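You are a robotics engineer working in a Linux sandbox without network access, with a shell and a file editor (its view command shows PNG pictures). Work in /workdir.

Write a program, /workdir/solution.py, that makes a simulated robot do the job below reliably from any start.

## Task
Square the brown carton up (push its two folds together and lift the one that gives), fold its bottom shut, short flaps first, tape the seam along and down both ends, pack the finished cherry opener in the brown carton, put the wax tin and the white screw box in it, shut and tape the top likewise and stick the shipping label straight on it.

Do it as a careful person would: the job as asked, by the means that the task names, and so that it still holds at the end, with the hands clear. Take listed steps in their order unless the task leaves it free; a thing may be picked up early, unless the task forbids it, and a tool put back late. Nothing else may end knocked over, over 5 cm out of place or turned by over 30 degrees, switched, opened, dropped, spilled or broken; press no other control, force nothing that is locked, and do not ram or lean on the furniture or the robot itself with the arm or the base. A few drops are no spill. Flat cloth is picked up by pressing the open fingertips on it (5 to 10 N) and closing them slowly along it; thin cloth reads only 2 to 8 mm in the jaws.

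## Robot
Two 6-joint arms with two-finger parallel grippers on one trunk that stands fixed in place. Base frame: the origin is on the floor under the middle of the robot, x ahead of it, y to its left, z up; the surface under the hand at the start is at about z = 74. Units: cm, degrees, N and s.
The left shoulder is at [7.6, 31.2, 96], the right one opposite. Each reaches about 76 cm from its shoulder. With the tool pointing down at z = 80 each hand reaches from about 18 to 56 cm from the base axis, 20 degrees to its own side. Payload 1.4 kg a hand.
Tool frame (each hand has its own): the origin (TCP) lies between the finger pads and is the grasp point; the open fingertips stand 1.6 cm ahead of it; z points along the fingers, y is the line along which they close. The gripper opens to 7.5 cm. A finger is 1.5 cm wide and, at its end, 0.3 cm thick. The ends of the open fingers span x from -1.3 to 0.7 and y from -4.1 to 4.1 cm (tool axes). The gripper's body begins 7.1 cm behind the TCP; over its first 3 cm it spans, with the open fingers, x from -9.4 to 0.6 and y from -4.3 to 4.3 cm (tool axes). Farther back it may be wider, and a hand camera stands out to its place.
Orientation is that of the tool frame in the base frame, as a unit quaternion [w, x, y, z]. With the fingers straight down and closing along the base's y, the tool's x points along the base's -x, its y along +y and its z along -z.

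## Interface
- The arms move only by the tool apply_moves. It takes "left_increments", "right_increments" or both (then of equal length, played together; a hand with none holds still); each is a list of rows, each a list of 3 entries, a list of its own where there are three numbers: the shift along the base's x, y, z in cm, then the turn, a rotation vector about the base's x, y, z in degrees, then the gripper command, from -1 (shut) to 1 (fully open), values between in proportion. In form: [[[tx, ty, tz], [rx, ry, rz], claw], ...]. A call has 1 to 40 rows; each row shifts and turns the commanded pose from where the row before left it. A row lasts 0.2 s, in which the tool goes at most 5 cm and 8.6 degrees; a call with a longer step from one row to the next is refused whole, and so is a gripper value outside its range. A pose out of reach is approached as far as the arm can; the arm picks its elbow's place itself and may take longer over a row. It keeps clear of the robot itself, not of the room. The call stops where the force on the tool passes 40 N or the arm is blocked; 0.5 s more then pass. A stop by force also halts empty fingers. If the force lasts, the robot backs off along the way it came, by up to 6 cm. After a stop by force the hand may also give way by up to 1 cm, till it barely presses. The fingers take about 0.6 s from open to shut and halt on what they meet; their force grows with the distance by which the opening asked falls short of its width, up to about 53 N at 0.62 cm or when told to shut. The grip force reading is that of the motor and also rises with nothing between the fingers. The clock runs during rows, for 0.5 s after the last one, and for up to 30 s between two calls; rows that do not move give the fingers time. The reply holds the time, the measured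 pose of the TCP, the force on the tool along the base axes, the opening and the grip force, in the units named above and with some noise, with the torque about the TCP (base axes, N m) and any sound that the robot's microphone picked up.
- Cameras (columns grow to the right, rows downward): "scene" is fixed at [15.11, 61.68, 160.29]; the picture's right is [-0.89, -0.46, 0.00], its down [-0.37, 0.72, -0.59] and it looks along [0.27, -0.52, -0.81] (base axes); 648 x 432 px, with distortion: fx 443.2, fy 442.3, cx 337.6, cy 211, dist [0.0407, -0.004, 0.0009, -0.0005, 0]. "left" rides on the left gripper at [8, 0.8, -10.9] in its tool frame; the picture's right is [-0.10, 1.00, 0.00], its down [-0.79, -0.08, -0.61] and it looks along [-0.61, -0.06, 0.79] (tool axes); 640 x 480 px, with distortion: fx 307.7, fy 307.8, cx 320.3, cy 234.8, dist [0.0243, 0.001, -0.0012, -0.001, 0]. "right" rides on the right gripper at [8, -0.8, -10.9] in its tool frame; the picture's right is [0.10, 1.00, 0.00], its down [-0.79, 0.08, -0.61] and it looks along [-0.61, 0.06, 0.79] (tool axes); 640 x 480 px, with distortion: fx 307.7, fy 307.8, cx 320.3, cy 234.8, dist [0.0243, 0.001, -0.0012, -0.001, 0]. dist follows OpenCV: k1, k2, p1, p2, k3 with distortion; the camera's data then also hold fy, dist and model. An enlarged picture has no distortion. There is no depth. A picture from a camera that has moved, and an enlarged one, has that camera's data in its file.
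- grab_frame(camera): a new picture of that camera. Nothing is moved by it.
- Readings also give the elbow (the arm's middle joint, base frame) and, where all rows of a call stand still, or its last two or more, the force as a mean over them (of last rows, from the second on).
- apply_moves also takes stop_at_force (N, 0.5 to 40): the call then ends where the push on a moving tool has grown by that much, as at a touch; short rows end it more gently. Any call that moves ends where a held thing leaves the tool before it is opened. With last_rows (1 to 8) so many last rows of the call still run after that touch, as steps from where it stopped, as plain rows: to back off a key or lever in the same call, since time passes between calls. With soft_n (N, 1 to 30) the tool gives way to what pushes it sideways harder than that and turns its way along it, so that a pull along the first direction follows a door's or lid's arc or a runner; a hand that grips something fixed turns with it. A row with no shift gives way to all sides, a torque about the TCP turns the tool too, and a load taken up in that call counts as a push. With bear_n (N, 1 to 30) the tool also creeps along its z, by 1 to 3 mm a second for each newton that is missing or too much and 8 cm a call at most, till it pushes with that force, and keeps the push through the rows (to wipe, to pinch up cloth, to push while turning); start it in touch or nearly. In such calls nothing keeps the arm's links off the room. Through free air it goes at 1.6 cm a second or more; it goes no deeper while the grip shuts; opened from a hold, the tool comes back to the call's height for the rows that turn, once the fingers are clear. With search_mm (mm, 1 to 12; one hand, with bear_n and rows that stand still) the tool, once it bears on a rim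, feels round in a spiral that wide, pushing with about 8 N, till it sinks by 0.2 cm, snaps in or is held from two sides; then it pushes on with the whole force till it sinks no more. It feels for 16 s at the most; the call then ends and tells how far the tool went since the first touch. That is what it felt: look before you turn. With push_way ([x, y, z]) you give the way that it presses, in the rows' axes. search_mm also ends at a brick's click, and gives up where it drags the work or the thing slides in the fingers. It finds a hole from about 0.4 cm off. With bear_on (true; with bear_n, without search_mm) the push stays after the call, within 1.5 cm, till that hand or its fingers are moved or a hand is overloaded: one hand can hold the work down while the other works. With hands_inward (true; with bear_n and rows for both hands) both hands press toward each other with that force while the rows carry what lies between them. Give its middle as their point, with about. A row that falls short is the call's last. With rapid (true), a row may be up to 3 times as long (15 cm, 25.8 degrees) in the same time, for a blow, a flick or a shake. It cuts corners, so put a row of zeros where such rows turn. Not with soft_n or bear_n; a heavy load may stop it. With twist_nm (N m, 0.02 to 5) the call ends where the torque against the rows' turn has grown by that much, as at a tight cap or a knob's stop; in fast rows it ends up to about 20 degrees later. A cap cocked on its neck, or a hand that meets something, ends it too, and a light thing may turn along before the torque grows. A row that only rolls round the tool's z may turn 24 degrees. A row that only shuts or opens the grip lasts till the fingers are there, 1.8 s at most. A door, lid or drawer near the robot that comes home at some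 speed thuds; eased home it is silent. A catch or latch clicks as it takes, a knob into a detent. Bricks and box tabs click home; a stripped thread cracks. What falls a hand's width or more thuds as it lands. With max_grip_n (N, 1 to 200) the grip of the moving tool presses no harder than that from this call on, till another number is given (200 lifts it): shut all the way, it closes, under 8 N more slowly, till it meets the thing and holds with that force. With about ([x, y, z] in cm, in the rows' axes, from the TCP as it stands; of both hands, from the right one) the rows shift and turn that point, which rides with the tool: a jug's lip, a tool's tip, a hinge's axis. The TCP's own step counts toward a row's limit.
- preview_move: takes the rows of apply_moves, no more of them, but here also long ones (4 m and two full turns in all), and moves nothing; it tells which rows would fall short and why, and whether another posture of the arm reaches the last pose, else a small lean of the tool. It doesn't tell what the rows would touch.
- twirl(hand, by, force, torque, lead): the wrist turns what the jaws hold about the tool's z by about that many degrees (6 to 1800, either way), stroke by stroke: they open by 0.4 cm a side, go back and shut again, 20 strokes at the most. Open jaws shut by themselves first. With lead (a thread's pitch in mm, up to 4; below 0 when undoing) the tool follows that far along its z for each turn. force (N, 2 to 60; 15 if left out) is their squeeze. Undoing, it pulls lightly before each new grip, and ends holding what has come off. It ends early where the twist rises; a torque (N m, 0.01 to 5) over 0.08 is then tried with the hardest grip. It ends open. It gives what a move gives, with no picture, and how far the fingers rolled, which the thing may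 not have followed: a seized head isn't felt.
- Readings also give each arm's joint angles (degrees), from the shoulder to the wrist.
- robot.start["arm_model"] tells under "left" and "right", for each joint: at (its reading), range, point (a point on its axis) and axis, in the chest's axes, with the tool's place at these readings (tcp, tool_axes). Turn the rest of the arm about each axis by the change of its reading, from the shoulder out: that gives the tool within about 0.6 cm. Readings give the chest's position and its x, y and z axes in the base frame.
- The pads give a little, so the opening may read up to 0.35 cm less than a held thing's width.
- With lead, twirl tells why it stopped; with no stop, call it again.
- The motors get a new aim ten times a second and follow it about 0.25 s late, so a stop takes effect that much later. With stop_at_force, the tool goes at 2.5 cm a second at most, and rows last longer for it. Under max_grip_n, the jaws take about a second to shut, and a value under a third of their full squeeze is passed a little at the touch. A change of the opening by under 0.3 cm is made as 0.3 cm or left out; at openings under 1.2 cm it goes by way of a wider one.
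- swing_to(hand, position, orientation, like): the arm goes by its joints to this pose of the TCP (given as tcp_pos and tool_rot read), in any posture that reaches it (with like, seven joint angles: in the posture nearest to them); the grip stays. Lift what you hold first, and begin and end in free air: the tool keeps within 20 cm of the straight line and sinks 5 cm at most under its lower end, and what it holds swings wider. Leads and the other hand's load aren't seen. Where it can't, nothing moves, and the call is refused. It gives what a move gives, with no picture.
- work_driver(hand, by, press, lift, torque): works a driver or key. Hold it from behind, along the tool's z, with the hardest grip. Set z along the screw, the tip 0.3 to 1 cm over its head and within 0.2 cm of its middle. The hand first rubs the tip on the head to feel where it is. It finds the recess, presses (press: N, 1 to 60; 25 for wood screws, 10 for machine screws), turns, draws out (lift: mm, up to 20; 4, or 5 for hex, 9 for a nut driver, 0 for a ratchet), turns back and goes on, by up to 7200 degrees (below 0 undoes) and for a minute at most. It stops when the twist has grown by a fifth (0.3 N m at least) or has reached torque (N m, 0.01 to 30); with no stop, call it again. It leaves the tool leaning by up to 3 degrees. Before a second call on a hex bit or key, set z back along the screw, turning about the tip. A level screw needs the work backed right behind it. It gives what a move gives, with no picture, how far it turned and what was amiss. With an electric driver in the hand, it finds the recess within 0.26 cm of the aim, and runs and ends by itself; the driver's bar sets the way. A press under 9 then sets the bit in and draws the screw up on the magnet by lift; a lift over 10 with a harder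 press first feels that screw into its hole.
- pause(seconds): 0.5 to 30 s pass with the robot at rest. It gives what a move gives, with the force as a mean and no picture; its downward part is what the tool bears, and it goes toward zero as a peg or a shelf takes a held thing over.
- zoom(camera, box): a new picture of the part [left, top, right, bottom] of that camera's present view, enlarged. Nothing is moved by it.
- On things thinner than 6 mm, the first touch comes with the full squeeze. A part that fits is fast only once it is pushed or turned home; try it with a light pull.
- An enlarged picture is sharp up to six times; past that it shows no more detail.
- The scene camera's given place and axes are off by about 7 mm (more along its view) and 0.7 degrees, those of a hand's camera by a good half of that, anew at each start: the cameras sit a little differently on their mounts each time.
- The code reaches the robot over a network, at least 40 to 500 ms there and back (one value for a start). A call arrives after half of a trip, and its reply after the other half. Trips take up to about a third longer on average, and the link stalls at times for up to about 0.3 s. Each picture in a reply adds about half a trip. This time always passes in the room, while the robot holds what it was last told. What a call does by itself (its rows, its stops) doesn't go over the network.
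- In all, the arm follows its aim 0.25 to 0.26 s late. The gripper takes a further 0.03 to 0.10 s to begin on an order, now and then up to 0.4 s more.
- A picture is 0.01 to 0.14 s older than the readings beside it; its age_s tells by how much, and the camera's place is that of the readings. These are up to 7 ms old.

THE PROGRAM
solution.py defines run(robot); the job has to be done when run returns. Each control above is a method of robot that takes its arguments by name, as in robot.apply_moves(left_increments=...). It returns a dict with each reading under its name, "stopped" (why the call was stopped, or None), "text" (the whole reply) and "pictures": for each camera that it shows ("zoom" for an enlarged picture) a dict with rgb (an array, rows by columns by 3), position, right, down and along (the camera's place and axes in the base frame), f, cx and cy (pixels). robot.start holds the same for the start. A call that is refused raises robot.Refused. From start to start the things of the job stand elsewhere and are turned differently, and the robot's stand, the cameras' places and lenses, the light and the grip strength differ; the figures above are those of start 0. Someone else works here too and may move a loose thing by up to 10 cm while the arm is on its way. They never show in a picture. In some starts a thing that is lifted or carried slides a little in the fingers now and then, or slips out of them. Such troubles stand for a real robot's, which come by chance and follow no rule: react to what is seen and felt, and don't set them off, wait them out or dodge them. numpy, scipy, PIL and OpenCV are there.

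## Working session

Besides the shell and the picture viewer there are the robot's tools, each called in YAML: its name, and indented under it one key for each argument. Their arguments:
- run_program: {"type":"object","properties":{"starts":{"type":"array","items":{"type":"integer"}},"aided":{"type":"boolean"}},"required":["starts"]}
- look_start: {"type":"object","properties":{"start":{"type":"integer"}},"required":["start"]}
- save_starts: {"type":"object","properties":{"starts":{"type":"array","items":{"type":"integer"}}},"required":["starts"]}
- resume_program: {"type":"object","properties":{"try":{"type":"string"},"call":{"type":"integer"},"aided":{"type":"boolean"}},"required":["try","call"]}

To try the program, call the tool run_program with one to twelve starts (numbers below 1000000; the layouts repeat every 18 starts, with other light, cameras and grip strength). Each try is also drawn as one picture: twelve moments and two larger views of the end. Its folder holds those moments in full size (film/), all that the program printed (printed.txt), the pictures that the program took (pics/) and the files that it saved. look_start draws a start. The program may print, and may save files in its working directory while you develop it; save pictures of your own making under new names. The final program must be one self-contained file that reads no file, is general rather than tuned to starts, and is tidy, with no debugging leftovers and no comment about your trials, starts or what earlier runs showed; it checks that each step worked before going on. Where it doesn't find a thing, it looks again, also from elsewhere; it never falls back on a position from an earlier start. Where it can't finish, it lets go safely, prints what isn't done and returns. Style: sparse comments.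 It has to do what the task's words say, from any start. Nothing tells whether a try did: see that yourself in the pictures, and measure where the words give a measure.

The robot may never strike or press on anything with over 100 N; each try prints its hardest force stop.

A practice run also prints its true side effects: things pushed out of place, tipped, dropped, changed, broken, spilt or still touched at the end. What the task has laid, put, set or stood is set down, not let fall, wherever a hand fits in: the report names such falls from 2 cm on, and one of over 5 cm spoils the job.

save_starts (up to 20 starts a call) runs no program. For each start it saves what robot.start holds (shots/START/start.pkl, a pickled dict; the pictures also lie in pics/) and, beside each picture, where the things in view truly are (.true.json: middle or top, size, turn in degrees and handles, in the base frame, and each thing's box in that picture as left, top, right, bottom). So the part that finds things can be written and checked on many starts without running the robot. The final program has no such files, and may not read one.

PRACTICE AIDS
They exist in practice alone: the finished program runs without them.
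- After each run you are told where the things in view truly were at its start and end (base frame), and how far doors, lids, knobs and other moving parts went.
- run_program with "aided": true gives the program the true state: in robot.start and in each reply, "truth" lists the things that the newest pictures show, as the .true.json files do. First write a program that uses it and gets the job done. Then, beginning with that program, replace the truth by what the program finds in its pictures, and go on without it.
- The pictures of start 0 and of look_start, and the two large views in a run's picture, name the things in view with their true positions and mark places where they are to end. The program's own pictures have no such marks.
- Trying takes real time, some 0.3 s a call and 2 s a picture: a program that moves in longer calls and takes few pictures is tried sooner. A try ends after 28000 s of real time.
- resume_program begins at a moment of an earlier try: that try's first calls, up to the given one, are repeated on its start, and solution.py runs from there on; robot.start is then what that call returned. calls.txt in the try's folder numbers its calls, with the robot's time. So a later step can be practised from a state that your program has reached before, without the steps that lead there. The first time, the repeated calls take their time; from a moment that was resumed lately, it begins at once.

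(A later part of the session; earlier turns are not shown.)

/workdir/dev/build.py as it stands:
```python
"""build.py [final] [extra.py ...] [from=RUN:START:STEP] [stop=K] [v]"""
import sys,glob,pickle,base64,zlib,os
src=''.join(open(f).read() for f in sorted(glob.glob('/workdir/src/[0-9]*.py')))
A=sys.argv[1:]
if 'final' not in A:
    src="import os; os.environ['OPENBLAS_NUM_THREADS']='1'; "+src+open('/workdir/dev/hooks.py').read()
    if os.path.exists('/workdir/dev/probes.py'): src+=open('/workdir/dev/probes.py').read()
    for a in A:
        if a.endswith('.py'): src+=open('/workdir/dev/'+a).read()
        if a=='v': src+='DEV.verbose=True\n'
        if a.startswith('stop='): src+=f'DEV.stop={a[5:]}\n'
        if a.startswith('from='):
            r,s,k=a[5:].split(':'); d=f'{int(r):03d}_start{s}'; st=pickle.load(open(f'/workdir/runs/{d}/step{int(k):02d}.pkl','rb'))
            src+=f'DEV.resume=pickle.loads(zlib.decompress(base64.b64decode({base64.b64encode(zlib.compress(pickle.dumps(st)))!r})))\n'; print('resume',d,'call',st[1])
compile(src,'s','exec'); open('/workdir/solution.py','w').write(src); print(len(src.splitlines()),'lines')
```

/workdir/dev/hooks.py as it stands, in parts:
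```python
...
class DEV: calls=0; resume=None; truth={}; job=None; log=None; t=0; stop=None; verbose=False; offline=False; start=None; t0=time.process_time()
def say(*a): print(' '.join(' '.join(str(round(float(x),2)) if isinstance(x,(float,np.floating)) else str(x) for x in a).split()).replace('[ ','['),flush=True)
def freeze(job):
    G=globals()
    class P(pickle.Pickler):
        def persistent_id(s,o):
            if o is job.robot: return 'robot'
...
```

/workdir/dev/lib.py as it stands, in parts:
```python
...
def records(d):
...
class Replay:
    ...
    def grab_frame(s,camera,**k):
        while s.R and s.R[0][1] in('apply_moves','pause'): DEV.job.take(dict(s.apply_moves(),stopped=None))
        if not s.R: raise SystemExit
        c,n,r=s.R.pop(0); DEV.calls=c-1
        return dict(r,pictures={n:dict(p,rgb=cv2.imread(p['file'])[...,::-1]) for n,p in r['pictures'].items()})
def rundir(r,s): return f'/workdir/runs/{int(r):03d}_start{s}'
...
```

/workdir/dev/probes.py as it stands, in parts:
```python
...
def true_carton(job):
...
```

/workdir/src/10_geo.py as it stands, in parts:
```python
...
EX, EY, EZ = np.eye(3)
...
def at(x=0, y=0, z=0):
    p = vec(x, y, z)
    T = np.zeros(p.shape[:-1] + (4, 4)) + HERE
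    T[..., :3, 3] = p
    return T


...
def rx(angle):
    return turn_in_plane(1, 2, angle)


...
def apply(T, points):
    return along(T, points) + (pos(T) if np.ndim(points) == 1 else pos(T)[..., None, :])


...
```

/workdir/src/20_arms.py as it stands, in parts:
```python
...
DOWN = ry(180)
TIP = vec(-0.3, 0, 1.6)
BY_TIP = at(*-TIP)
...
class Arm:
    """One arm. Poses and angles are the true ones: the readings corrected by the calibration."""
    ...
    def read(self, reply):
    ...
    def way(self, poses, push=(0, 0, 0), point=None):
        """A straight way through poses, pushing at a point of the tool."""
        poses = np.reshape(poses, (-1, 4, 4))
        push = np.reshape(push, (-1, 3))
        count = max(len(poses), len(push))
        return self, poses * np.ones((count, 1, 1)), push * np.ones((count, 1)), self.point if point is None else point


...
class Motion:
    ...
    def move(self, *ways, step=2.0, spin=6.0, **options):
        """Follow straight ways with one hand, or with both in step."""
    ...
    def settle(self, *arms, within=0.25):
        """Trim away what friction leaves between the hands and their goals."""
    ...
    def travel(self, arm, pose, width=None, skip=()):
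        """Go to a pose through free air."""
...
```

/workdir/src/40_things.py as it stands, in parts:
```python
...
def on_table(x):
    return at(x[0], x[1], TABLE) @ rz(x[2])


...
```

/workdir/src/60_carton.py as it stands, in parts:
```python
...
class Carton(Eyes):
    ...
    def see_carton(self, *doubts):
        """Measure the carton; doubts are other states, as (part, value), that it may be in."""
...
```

resume_program:
  try: "049_start9"
  call: 36
  aided: true

```text
start 9: the program ran to its end; ended at 130 s after 43 calls; force stops 1, the hardest at 43 N; side effects: none; picture: runs/052_start9/film.png
truly, at the start (base frame, cm): brown carton middle [39.5, 12.2, 74.2], turned -90.0 degrees; finished cherry opener middle [39.0, 39.0, 76.0], turned 180.0 degrees; brown carton inside top [34.0, 12.2, 82.6], turned -90.0 degrees; wax tin middle [60.0, 28.4, 75.1], turned 12.0 degrees; white screw box middle [68.7, 40.5, 75.0], turned -148.0 degrees; shipping label middle [64.5, -29.0, 81.5], turned -90.0 degrees; brown carton back bottom flap middle [29.2, -4.2, 75.1], turned to 0.0 degrees (shut 90.0, open 0.0); brown carton back wall middle [39.5, -4.2, 75.1], turned to 178.0 degrees (shut 90.0, open 0.0); brown carton front bottom flap middle [29.2, 12.2, 74.2], turned to 0.0 degrees (shut 90.0, open 0.0); brown carton back top flap middle [49.8, -4.2, 75.1], turned to 0.0 degrees (shut 90.0, open 0.0); brown carton left bottom flap middle [29.6, 19.0, 74.9], turned to 0.0 degrees (shut 90.0, open 0.0); wax rag middle [53.5, 69.3, 90.1], its own corners [[42.7, 79.8, 90.1], [42.8, 59.1, 90.1], [63.7, 59.1, 90.1], [63.6, 79.9, 90.1]], 100% lying open; brown carton left wall middle [39.5, 19.0, 74.9], turned to 2.0 degrees (shut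 90.0, open 0.0); brown carton front top flap middle [49.8, 12.2, 74.2], turned to 0.0 degrees (shut 90.0, open 0.0); blue tape gun middle [40.4, -32.6, 76.9], turned 10.0 degrees; brown carton left top flap middle [49.4, 19.0, 74.9], turned to 0.0 degrees (shut 90.0, open 0.0)
truly, at the end (base frame, cm): brown carton middle [33.1, 8.6, 74.2], turned -89.0 degrees; finished cherry opener middle [39.0, 39.0, 76.0], turned 180.0 degrees; brown carton inside top [27.6, 8.5, 82.6], turned -89.0 degrees; wax tin middle [60.0, 28.4, 75.1], turned 12.0 degrees; white screw box middle [68.7, 40.5, 75.0], turned -148.0 degrees; shipping label middle [64.5, -29.0, 81.5], turned -90.0 degrees; brown carton left wall middle [32.9, 15.4, 74.9], turned to 2.0 degrees (shut 90.0, open 0.0); brown carton left bottom flap middle [23.0, 15.2, 74.9], turned to 0.0 degrees (shut 90.0, open 0.0); brown carton left top flap middle [42.8, 15.6, 74.9], turned to 0.0 degrees (shut 90.0, open 0.0); blue tape gun middle [40.4, -32.6, 76.9], turned 10.0 degrees; brown carton front bottom flap middle [22.8, 8.4, 74.2], turned to 0.1 degrees (shut 90.0, open 0.0); brown carton back wall middle [33.4, -7.8, 75.1], turned to 178.0 degrees (shut 90.0, open 0.0); brown carton front top flap middle [43.3, 8.9, 74.2], turned to 0.1 degrees (shut 90.0, open 0.0); brown carton back top flap middle [43.7, -7.6, 75.1], turned to 0.1 degrees (shut 90.0, open 0.0); brown carton back bottom flap middle [23.2, -8.1, 75.1], turned to 0.1 degrees (shut 90.0, open 0.0); label feeder middle [67.1, -29.0, 77.7], turned -90.0 degrees
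truly, parts that move: brown carton back bottom flap turns from 90 (shut) to 0 (open) degrees: 0 at the start, 0 to 0.1 on the way, 0.1 at the end; brown carton back wall turns from 90 (shut) to 0 (open) degrees: 178 at the start, 177.9 to 178 on the way, 178 at the end; brown carton front bottom flap turns from 90 (shut) to 0 (open) degrees: 0 at the start, 0 to 0.1 on the way, 0.1 at the end; brown carton back top flap turns from 90 (shut) to 0 (open) degrees: 0 at the start, 0 to 0.1 on the way, 0.1 at the end; brown carton left bottom flap turns from 90 (shut) to 0 (open) degrees: 0 at the start, 0 to 0 on the way, 0 at the end; brown carton left wall turns from 90 (shut) to 0 (open) degrees: 2 at the start, 2 to 2.1 on the way, 2 at the end; brown carton front top flap turns from 90 (shut) to 0 (open) degrees: 0 at the start, 0 to 0.1 on the way, 0.1 at the end; brown carton left top flap turns from 90 (shut) to 0 (open) degrees: 0 at the start, 0 to 0 on the way, 0 at the end
```

```bash
cd /workdir && dev/pr | tail -n +7
```

```text
#52 l [35.8 25.7 74.4] 0 -7 2 r [34.9 -21.7 74.8] 0 7 2 | [35.7 10.4 -0.4] 2 0 0 0 0 0
#54 l [32.7 23.5 74.2] 0 -8 -1 r [32.5 -23.9 74.6] 0 7 -1 | [32.8 8.2 0.1] 2 0 0 0 0 0
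#56 l [32.7 23.6 74.2] 0 -17 -3 r [32.3 -24. 75.7] 0 16 2 | [32.8 8.2 0.1] 2 0 0 0 0 2
#58 l [32.6 23.7 74.2] 0 -21 -4 r [32.3 -24.1 75.8] 0 19 1 | [32.8 8.2 0.1] 2 0 0 0 0 2
#60 l [32.7 23.7 74.1] 0 -23 -3 r [32.3 -24.1 75.9] 0 22 0 | [32.8 8.2 0.1] 2 0 0 0 0 2
#62 l [32.6 23.7 74.1] 0 -26 -3 r [32.3 -24.1 75.8] 0 25 1 | [32.8 8.2 0.1] 2 0 0 0 0 2
#64 l [32.7 23.8 74.1] 0 -29 -3 r [32.3 -24.2 75.8] 0 28 0 | [32.8 8.2 0.1] 2 0 0 0 0 0
#66 l [32.4 23.2 74.9] 1 -33 -8 r [31.8 -23.3 76.3] 1 30 -3 | [32.8 8.1 0.1] 2 0 0 0 0 0
#68 l [32.1 22.3 75.7] 1 -37 -10 r [31.6 -22.2 77. ] 1 32 -8 | [32.8 8.1 0.1] 2 0 0 0 0 0
#70 l [32.7 23.6 74.2] 0 -19 -3 r [32.9 -27.9 74.8] -2 28 15 | [32.8 8.1 0.1] 2 0 0 0 0 0
#72 l [32.7 23.5 74.2] -1 -13 0 r [32.9 -29.3 76.6] -3 31 25 | [32.8 8.1 0.1] 2 0 0 0 0 0
#74 l [32.8 23.6 74.2] -1 -8 3 r [33.1 -29. 79.1] -6 34 25 | [32.8 8.2 0.1] 2 0 0 0 0 0
#76 l [32.8 23.8 74.2] -1 -8 4 r [33.1 -27.8 80.5] -7 34 24 | [32.9 8.4 0.1] 2 0 0 0 0 0
#78 l [32.7 23.8 74.2] 1 -19 -9 r [33.4 -27. 83.6] -9 35 22 | [32.9 8.5 0.1] 2 0 0 0 0 0
#79 stopped in row 6 (left hand): the force on the tool passed its limit a send<move<pinch<bend_walls
Stopped: stopped in row 6 (left hand): the force on the tool passed its limit at 43 N (the readings are from after the stop); the commanded pose is now the measured one. Not done: square the carton up; turn its bottom up
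```

```bash
cd /workdir && cat > dev/x.py <<'E'
def exp(s,k):
    L,R=s.arms; s.see_carton()
    def P(a,lean,h,gap): return on_table(s.state)@at(0,15.3+gap if a is L else -31.75-gap,h)@rx(-a.side*lean)@DOWN@BY_TIP
    for a in s.arms: s.travel(a,P(a,28,5,1),0)
    for l,r,h in [(35,28,.8),(35,28,.55),(35,28,.3),(35,28,1.05),(22,28,.8),(22,28,.5),(45,28,.8),(45,28,.5),(35,42,.3),(35,42,.6),(35,18,.5),(45,8,.5)]:
        s.move(L.way(P(L,l,1.5,.7)),R.way(P(R,r,1.5,.7)))
        s.move(L.way(P(L,l,0,.7),-3*EZ),R.way(P(R,r,0,.7),-3*EZ),step=.7)
        z=[apply(a.pose,TIP)[2]-74 for a in s.arms]
        s.move(L.way(P(L,l,z[0],.3),-EZ),R.way(P(R,r,z[1]+h,.3))); s.settle(R,within=.15)
        s.move(L.way(P(L,l,z[0],0),(0,-6,-1)),R.way(P(R,r,z[1]+h,0),6*EY),step=.7)
        out=[l,r,h,'touch',*z,'h',*[apply(a.pose,TIP)[2]-74-zz for a,zz in zip(s.arms,z)],':']
        for F in (9,12,16,20):
            s.move(L.way(P(L,l,z[0],0),(0,-F,-1)),R.way(P(R,r,z[1]+h+1.2,0),F*EY),step=1.5); s.robot.grab_frame(camera='left'); t=true_carton(s); out+=[t[0][3]]
            if t[0][3]>3.5: break
        s.move(L.way(P(L,l,z[0],0),(0,-4,-1)),R.way(P(R,r,z[1]+h,0),4*EY),step=1.5); R.trim=R.trim*0
        s.state[:3]=t[0][:3]; say(*out)
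DEV.start=exp
E
python3 dev/build.py from=49:9:1 x.py
```

```text
resume 049_start9 call 36
1310 lines
```

resume_program:
  try: "049_start9"
  call: 36
  aided: true

```text
start 9: the program ran to its end; ended at 217 s after 128 calls; force stops 0; side effects: tape gun was pushed out of place; picture: runs/053_start9/film.png
truly, at the start (base frame, cm): brown carton middle [39.5, 12.2, 74.2], turned -90.0 degrees; finished cherry opener middle [39.0, 39.0, 76.0], turned 180.0 degrees; brown carton inside top [34.0, 12.2, 82.6], turned -90.0 degrees; wax tin middle [60.0, 28.4, 75.1], turned 12.0 degrees; white screw box middle [68.7, 40.5, 75.0], turned -148.0 degrees; shipping label middle [64.5, -29.0, 81.5], turned -90.0 degrees; brown carton back bottom flap middle [29.2, -4.2, 75.1], turned to 0.0 degrees (shut 90.0, open 0.0); brown carton back wall middle [39.5, -4.2, 75.1], turned to 178.0 degrees (shut 90.0, open 0.0); brown carton front bottom flap middle [29.2, 12.2, 74.2], turned to 0.0 degrees (shut 90.0, open 0.0); brown carton back top flap middle [49.8, -4.2, 75.1], turned to 0.0 degrees (shut 90.0, open 0.0); brown carton left bottom flap middle [29.6, 19.0, 74.9], turned to 0.0 degrees (shut 90.0, open 0.0); wax rag middle [53.5, 69.3, 90.1], its own corners [[42.7, 79.8, 90.1], [42.8, 59.1, 90.1], [63.7, 59.1, 90.1], [63.6, 79.9, 90.1]], 100% lying open; brown carton left wall middle [39.5, 19.0, 74.9], turned to 2.0 degrees (shut 90.0, open 0.0); brown carton front top flap middle [49.8, 12.2, 74.2], turned to 0.0 degrees (shut 90.0, open 0.0); blue tape gun middle [40.4, -32.6, 76.9], turned 10.0 degrees; brown carton left top flap middle [49.4, 19.0, 74.9], turned to 0.0 degrees (shut 90.0, open 0.0)
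truly, at the end (base frame, cm): brown carton middle [38.2, -2.5, 74.2], turned -87.0 degrees; finished cherry opener middle [39.0, 39.0, 76.0], turned 180.0 degrees; brown carton inside top [32.7, -2.8, 82.6], turned -87.0 degrees; wax tin middle [60.0, 28.4, 75.1], turned 12.0 degrees; white screw box middle [68.7, 40.5, 75.0], turned -148.0 degrees; shipping label middle [64.5, -29.0, 81.5], turned -90.0 degrees; brown carton right wall middle [39.4, -25.7, 74.5], turned to 2.0 degrees (shut 90.0, open 0.0); brown carton left wall middle [37.9, 4.3, 74.9], turned to 2.0 degrees (shut 90.0, open 0.0); blue tape gun middle [41.0, -40.4, 76.9], turned 7.0 degrees; brown carton right bottom flap middle [29.5, -26.2, 74.5], turned to 0.0 degrees (shut 90.0, open 0.0); brown carton back wall middle [39.0, -19.0, 75.1], turned to 178.0 degrees (shut 90.0, open 0.0); brown carton left bottom flap middle [28.0, 3.8, 74.8], turned to 0.1 degrees (shut 90.0, open 0.0); brown carton left top flap middle [47.7, 4.8, 74.8], turned to 0.1 degrees (shut 90.0, open 0.0); brown carton back top flap middle [49.3, -18.5, 75.1], turned to 0.0 degrees (shut 90.0, open 0.0); brown carton back bottom flap middle [28.8, -19.5, 75.1], turned to 0.0 degrees (shut 90.0, open 0.0); brown carton front bottom flap middle [28.0, -3.0, 74.2], turned to 0.0 degrees (shut 90.0, open 0.0)
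truly, parts that move: brown carton back bottom flap turns from 90 (shut) to 0 (open) degrees: 0 at the start, 0 to 0 on the way, 0 at the end; brown carton back wall turns from 90 (shut) to 0 (open) degrees: 178 at the start, 178 to 178 on the way, 178 at the end; brown carton front bottom flap turns from 90 (shut) to 0 (open) degrees: 0 at the start, 0 to 0.1 on the way, 0 at the end; brown carton back top flap turns from 90 (shut) to 0 (open) degrees: 0 at the start, 0 to 0 on the way, 0 at the end; brown carton left bottom flap turns from 90 (shut) to 0 (open) degrees: 0 at the start, 0 to 0.1 on the way, 0.1 at the end; brown carton left wall turns from 90 (shut) to 0 (open) degrees: 2 at the start, 2 to 2 on the way, 2 at the end; brown carton front top flap turns from 90 (shut) to 0 (open) degrees: 0 at the start, 0 to 0 on the way, 0 at the end; brown carton left top flap turns from 90 (shut) to 0 (open) degrees: 0 at the start, 0 to 0.1 on the way, 0.1 at the end
```

```bash
cd /workdir && dev/pr
```

```text
--- 053_start9
#40 see k0 [39.2 11.9 -1.3] 3 1 -1 -1 0 d [-0.1 0. -0.3] m1.00/1
35 28 0.8 touch 0.08 0.38 h -0.04 0.92 : 2.0 2.0 2.0 2.0
35 28 0.55 touch 0.05 0.63 h -0.01 0.69 : 2.0 2.0 2.0 2.0
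35 28 0.3 touch 0.01 0.43 h -0.01 0.39 : 2.0 2.0 2.0 2.0
35 28 1.05 touch 0.05 0.63 h 0.87 2.18 : 2.0 2.0 2.0 2.0
22 28 0.8 touch -0.07 0.42 h 0.01 1.0 : 2.0 2.0 2.0 2.0
22 28 0.5 touch -0.04 1.14 h 0.73 1.37 : 2.0 2.0 2.0 2.0
45 28 0.8 touch 0.08 2.0 h 0.74 1.44 : 2.0 2.0 2.0 2.0
45 28 0.5 touch 0.06 2.67 h 0.32 0.75 : 2.0 2.0 2.0 2.0
#164 stopped in row 4 (right hand): the arm was blocked (forearm on somethi move<exp<run<<module>
Traceback (most recent call last):
  File "solution.py", line 1244, in run
    if DEV.start: k=DEV.start(job,k)
                    ~~~~~~~~~^^^^^^^
  File "solution.py", line 1299, in exp
    s.move(L.way(P(L,l,1.5,.7)),R.way(P(R,r,1.5,.7)))
    ~~~~~~^^^^^^^^^^^^^^^^^^^^^^^^^^^^^^^^^^^^^^^^^^^
  File "solution.py", line 350, in move
    self.send(commands, **options)
    ~~~~~~~~~^^^^^^^^^^^^^^^^^^^^^
  File "solution.py", line 330, in send
    self.take(reply)
    ~~~~~~~~~^^^^^^^
  File "solution.py", line 1226, in take
    _take(self,reply)
    ~~~~~^^^^^^^^^^^^
  File "solution.py", line 308, in take
    raise (Slipped if "left the tool" in why else Trouble)(why)
<run_path>.Trouble: stopped in row 4 (right hand): the arm was blocked (forearm on something outside); the commanded pose is now the measured one
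```

```bash
cd /workdir && cat dev/mk.py; grep -l "175.7" runs/0*/printed.txt; f=$(grep -l "175.7" runs/0*/printed.txt | head -1); cut -c1-230 $f | sed -n 4,22p;  cat $(dirname $f)/calls.txt | head -5
```

```text
"""mk.py exp.py [run call] : builds solution.py for an experiment (optionally for a resume)"""
import sys,pickle,glob
src=''.join(open(f'/workdir/dev/{f}').read() for f in ['kin.py','mot.py','dbg.py'])
files=[a for a in sys.argv[1:] if a.endswith('.py')]; rest=[a for a in sys.argv[1:] if not a.endswith('.py')]
if rest:
    run=glob.glob(f'/workdir/runs/{int(rest[0]):03d}_*')[0]; call=int(rest[1])
    L=pickle.load(open(glob.glob(run+'/**/log.pkl',recursive=True)[0],'rb'))
    e=[x for x in L if x[0]<=call][-1]
    src+='\nRESUME='+repr((call,{n:(p.tolist(),R.tolist(),c) for n,(p,R,c) in e[1].items()}))+'\n'
for f in files: src+=open('/workdir/dev/'+f).read()
open('/workdir/solution.py','w').write(src)
runs/011_start9/printed.txt
#3 t9 L[39. 29.3 75.6] e[-0.2 0.2 0.2] r0.4 F[3. 0. -1.] o0.0 R[39.1 -21.1 76.1] e[-0.1 -0.1 -0.4] r0.3 F[2. 1. -1.] o0.0  
#4 t10 R[39.2 -20.8 76.5] e[-0.1 -0.2 -0.3] r0.6 F[-1. -1. -1.] o0.0  
#5 t11 R[39.3 -20.9 76.5] e[0. -0.3 -0.2] r0.6 F[4. 0. -2.] o0.0  
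#6 t13 L[39.1 28.1 75.6] e[0.2 0.8 0.1] r1.0 F[-2. 3. 3.] o0.0 R[39.1 -19.7 76.7] e[-0.1 -0.8 -0.4] r1.3 F[0. -2. -0.] o0.0  
    -> C[39.5, 12.4, 74.2] y-90.0 t0 lw=2 lb=0 fb=0 bb=0 lt=0 ft=0 bt=0 
      fold [39.5, -19.1, 74.9] 178.0 tipR [39.37, -18.95, 75.32] tipL [39.4, 27.13, 74.35]
#8 t15 L[39.1 27.9 75.7] e[0.6 2.7 -0.7] r5.5 F[2. 8. 2.] o0.0 R[39.1 -19.6 76.8] e[0.1 -2.7 -1.1] r5.8 F[4. -8. -1.] o0.0  
    -> C[39.5, 12.3, 74.2] y-90.0 t0 lw=2 lb=0 fb=0 bb=0 lt=0 ft=0 bt=0 
      fold [39.5, -19.2, 75.0] 178.0 tipR [39.38, -18.8, 75.44] tipL [39.39, 26.97, 74.4]
#10 t18 L[39.1 27.7 75.8] e[1. 4.1 -1.3] r9.2 F[0. 12. 1.] o0.0 R[39. -19.5 77.5] e[0.2 -4.2 -2.2] r9.5 F[1. -11. -2.] o0.0  
    -> C[39.5, 12.3, 74.2] y-90.0 t0 lw=4 lb=0 fb=0 bb=0 lt=0 ft=0 bt=0 
      fold [39.4, -19.2, 75.6] 175.7 tipR [39.28, -18.71, 76.09] tipL [39.38, 26.79, 74.46]
#12 t20 L[39.1 27.6 75.7] e[1.3 5.1 -1.9] r11.9 F[0. 15. 2.] o0.0 R[38.9 -19.4 77.6] e[0.3 -5.2 -2.6] r12.4 F[-3. -15. -0.] o0.0  
    -> C[39.5, 12.2, 74.2] y-90.0 t0 lw=5 lb=0 fb=0 bb=0 lt=0 ft=0 bt=0 
      fold [39.4, -19.2, 75.8] 175.1 tipR [39.21, -18.61, 76.23] tipL [39.39, 26.69, 74.45]
#14 t22 L[39.1 27.6 75.7] e[1.5 6.1 -2.5] r14.6 F[-4. 17. 3.] o0.0 R[39. -19.3 77.7] e[0.5 -6.3 -3.2] r15.3 F[-4. -17. 1.] o0.0  
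    -> C[39.5, 12.2, 74.2] y-90.0 t0 lw=5 lb=0 fb=0 bb=0 lt=0 ft=0 bt=0 
      fold [39.4, -19.2, 75.8] 175.1 tipR [39.23, -18.53, 76.26] tipL [39.36, 26.61, 74.45]
#16 t24 L[39.1 27.5 75.8] e[1.8 7.1 -3.1] r17.5 F[0. 22. -0.] o0.0 R[39. -19.2 77.8] e[0.7 -7.3 -3.7] r18.1 F[1. -21. 0.] o0.0  
1 5.0 s apply_moves
2 7.4 s apply_moves
3 9.1 s apply_moves
4 10.2 s apply_moves
5 11.2 s apply_moves
```

```bash
cd /workdir && cat > /tmp/d.py <<'E'
exec(open('/workdir/dev/lib.py').read())
for c,n,r in records(rundir(53,9))[7:22]:
    if n=='apply_moves':
        A=[Arm(k,r) for k in('left','right')]; print(c,*[x for a in A for x in (apply(a.read_pose,TIP).round(2).tolist(),np.degrees(np.arcsin(a.read_pose[:2,2])),r[a.name+'_force'],r[a.name+'_grip_force'])])
    else: print('   ',[t.get('pivot') for t in r['truth'] if t['name'].endswith('wall')])
E
dev/py /tmp/d.py
```

```text
43 [39.22, 27.94, 75.78] [ -1.3 -33.5] [-4.0, -2.1, 1.6] 44.7 [39.46, -19.82, 75.66] [ 2.1 29.4] [1.1, 0.0, 1.7] 42.5
44 [39.29, 28.18, 74.12] [ -1.  -32.9] [-0.2, -0.1, 3.2] 44.3 [39.26, -20.0, 74.3] [ 1.9 29.1] [-3.3, 0.1, 7.1] 42.3
45 [39.17, 27.91, 74.2] [ -1.2 -33.5] [2.0, 2.5, 1.1] 44.5 [39.11, -19.34, 74.81] [ 1.5 29.6] [2.0, -0.3, -2.3] 42.2
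46 [39.17, 27.89, 74.16] [ -1.3 -33.4] [1.1, 2.0, 2.2] 44.2 [39.21, -19.35, 75.18] [ 1.7 29.6] [0.2, -0.3, -0.9] 42.3
47 [39.15, 27.17, 74.23] [ -1.2 -34.4] [1.4, 7.5, 0.6] 43.8 [39.2, -18.74, 75.46] [ 1.6 30.8] [0.0, -6.1, -1.0] 42.7
48 [38.81, 23.97, 75.44] [ -2.5 -40.7] [-0.6, 0.1, -0.1] 44.5 [38.82, -15.24, 78.24] [ 0.1 38.5] [-3.0, 0.7, 0.4] 42.3
    [[39.5, 9.3, 75.0], [39.5, -20.7, 74.9]]
50 [38.18, 22.51, 76.19] [ -3.2 -44.4] [0.8, 0.7, -0.6] 44.3 [38.77, -14.23, 78.98] [-0.2 41.5] [-0.3, 0.7, 0.9] 42.3
    [[39.5, 9.3, 75.0], [39.5, -20.7, 74.9]]
52 [37.76, 20.9, 77.12] [ -4.1 -48.5] [-3.3, -2.1, 2.3] 44.6 [38.36, -12.59, 79.94] [-1.3 45.5] [0.0, -0.6, -1.1] 42.3
    [[39.5, 9.3, 75.0], [39.5, -20.7, 74.9]]
54 [37.48, 19.47, 78.11] [ -4.8 -52.3] [3.3, 1.2, -2.3] 44.8 [38.02, -11.16, 81.09] [-2.5 49.9] [-1.6, -0.2, -1.1] 42.1
    [[39.5, 9.3, 75.0], [39.5, -20.7, 74.9]]
56 [38.41, 24.87, 74.95] [ -2.7 -39.4] [-1.3, -0.9, 0.4] 44.2 [39.33, -17.13, 76.43] [ 1.4 34.4] [-1.4, 0.7, 1.2] 42.7
57 [39.02, 26.36, 75.42] [ -1.6 -34.3] [0.5, -0.8, 0.0] 44.7 [39.73, -20.91, 75.68] [ 2.  30.1] [3.7, -0.4, -1.2] 42.4
```

```bash
cd /workdir && ls . src dev && wc -l src/*
```

```text
.:
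dev
old
pics
runs
shots
solution.py
src
start0

dev:
both
build.py
c1.py
c2.py
c3.py
c4.py
coll.py
com.py
d1.py
dbg.py
dry.py
ed.py
gunh.py
hooks.py
kin.py
last.sh
lay.py
lib.py
m.png
mk.py
mock.py
mont.py
mot.py
pr
probes.py
py
rep.py
scenes0.png
scenes1.png
t.py
t2.py
trace.py
truth0.json
truth1.json
truth10.json
truth11.json
truth13.json
truth15.json
truth16.json
truth2.json
truth3.json
truth4.json
truth5.json
truth7.json
vdbg.py
vis.py
x.py

src:
10_geo.py
20_arms.py
30_vision.py
40_things.py
50_eyes.py
60_carton.py
90_job.py
  136 src/10_geo.py
  329 src/20_arms.py
  177 src/30_vision.py
   88 src/40_things.py
  159 src/50_eyes.py
  270 src/60_carton.py
   24 src/90_job.py
 1183 total
```

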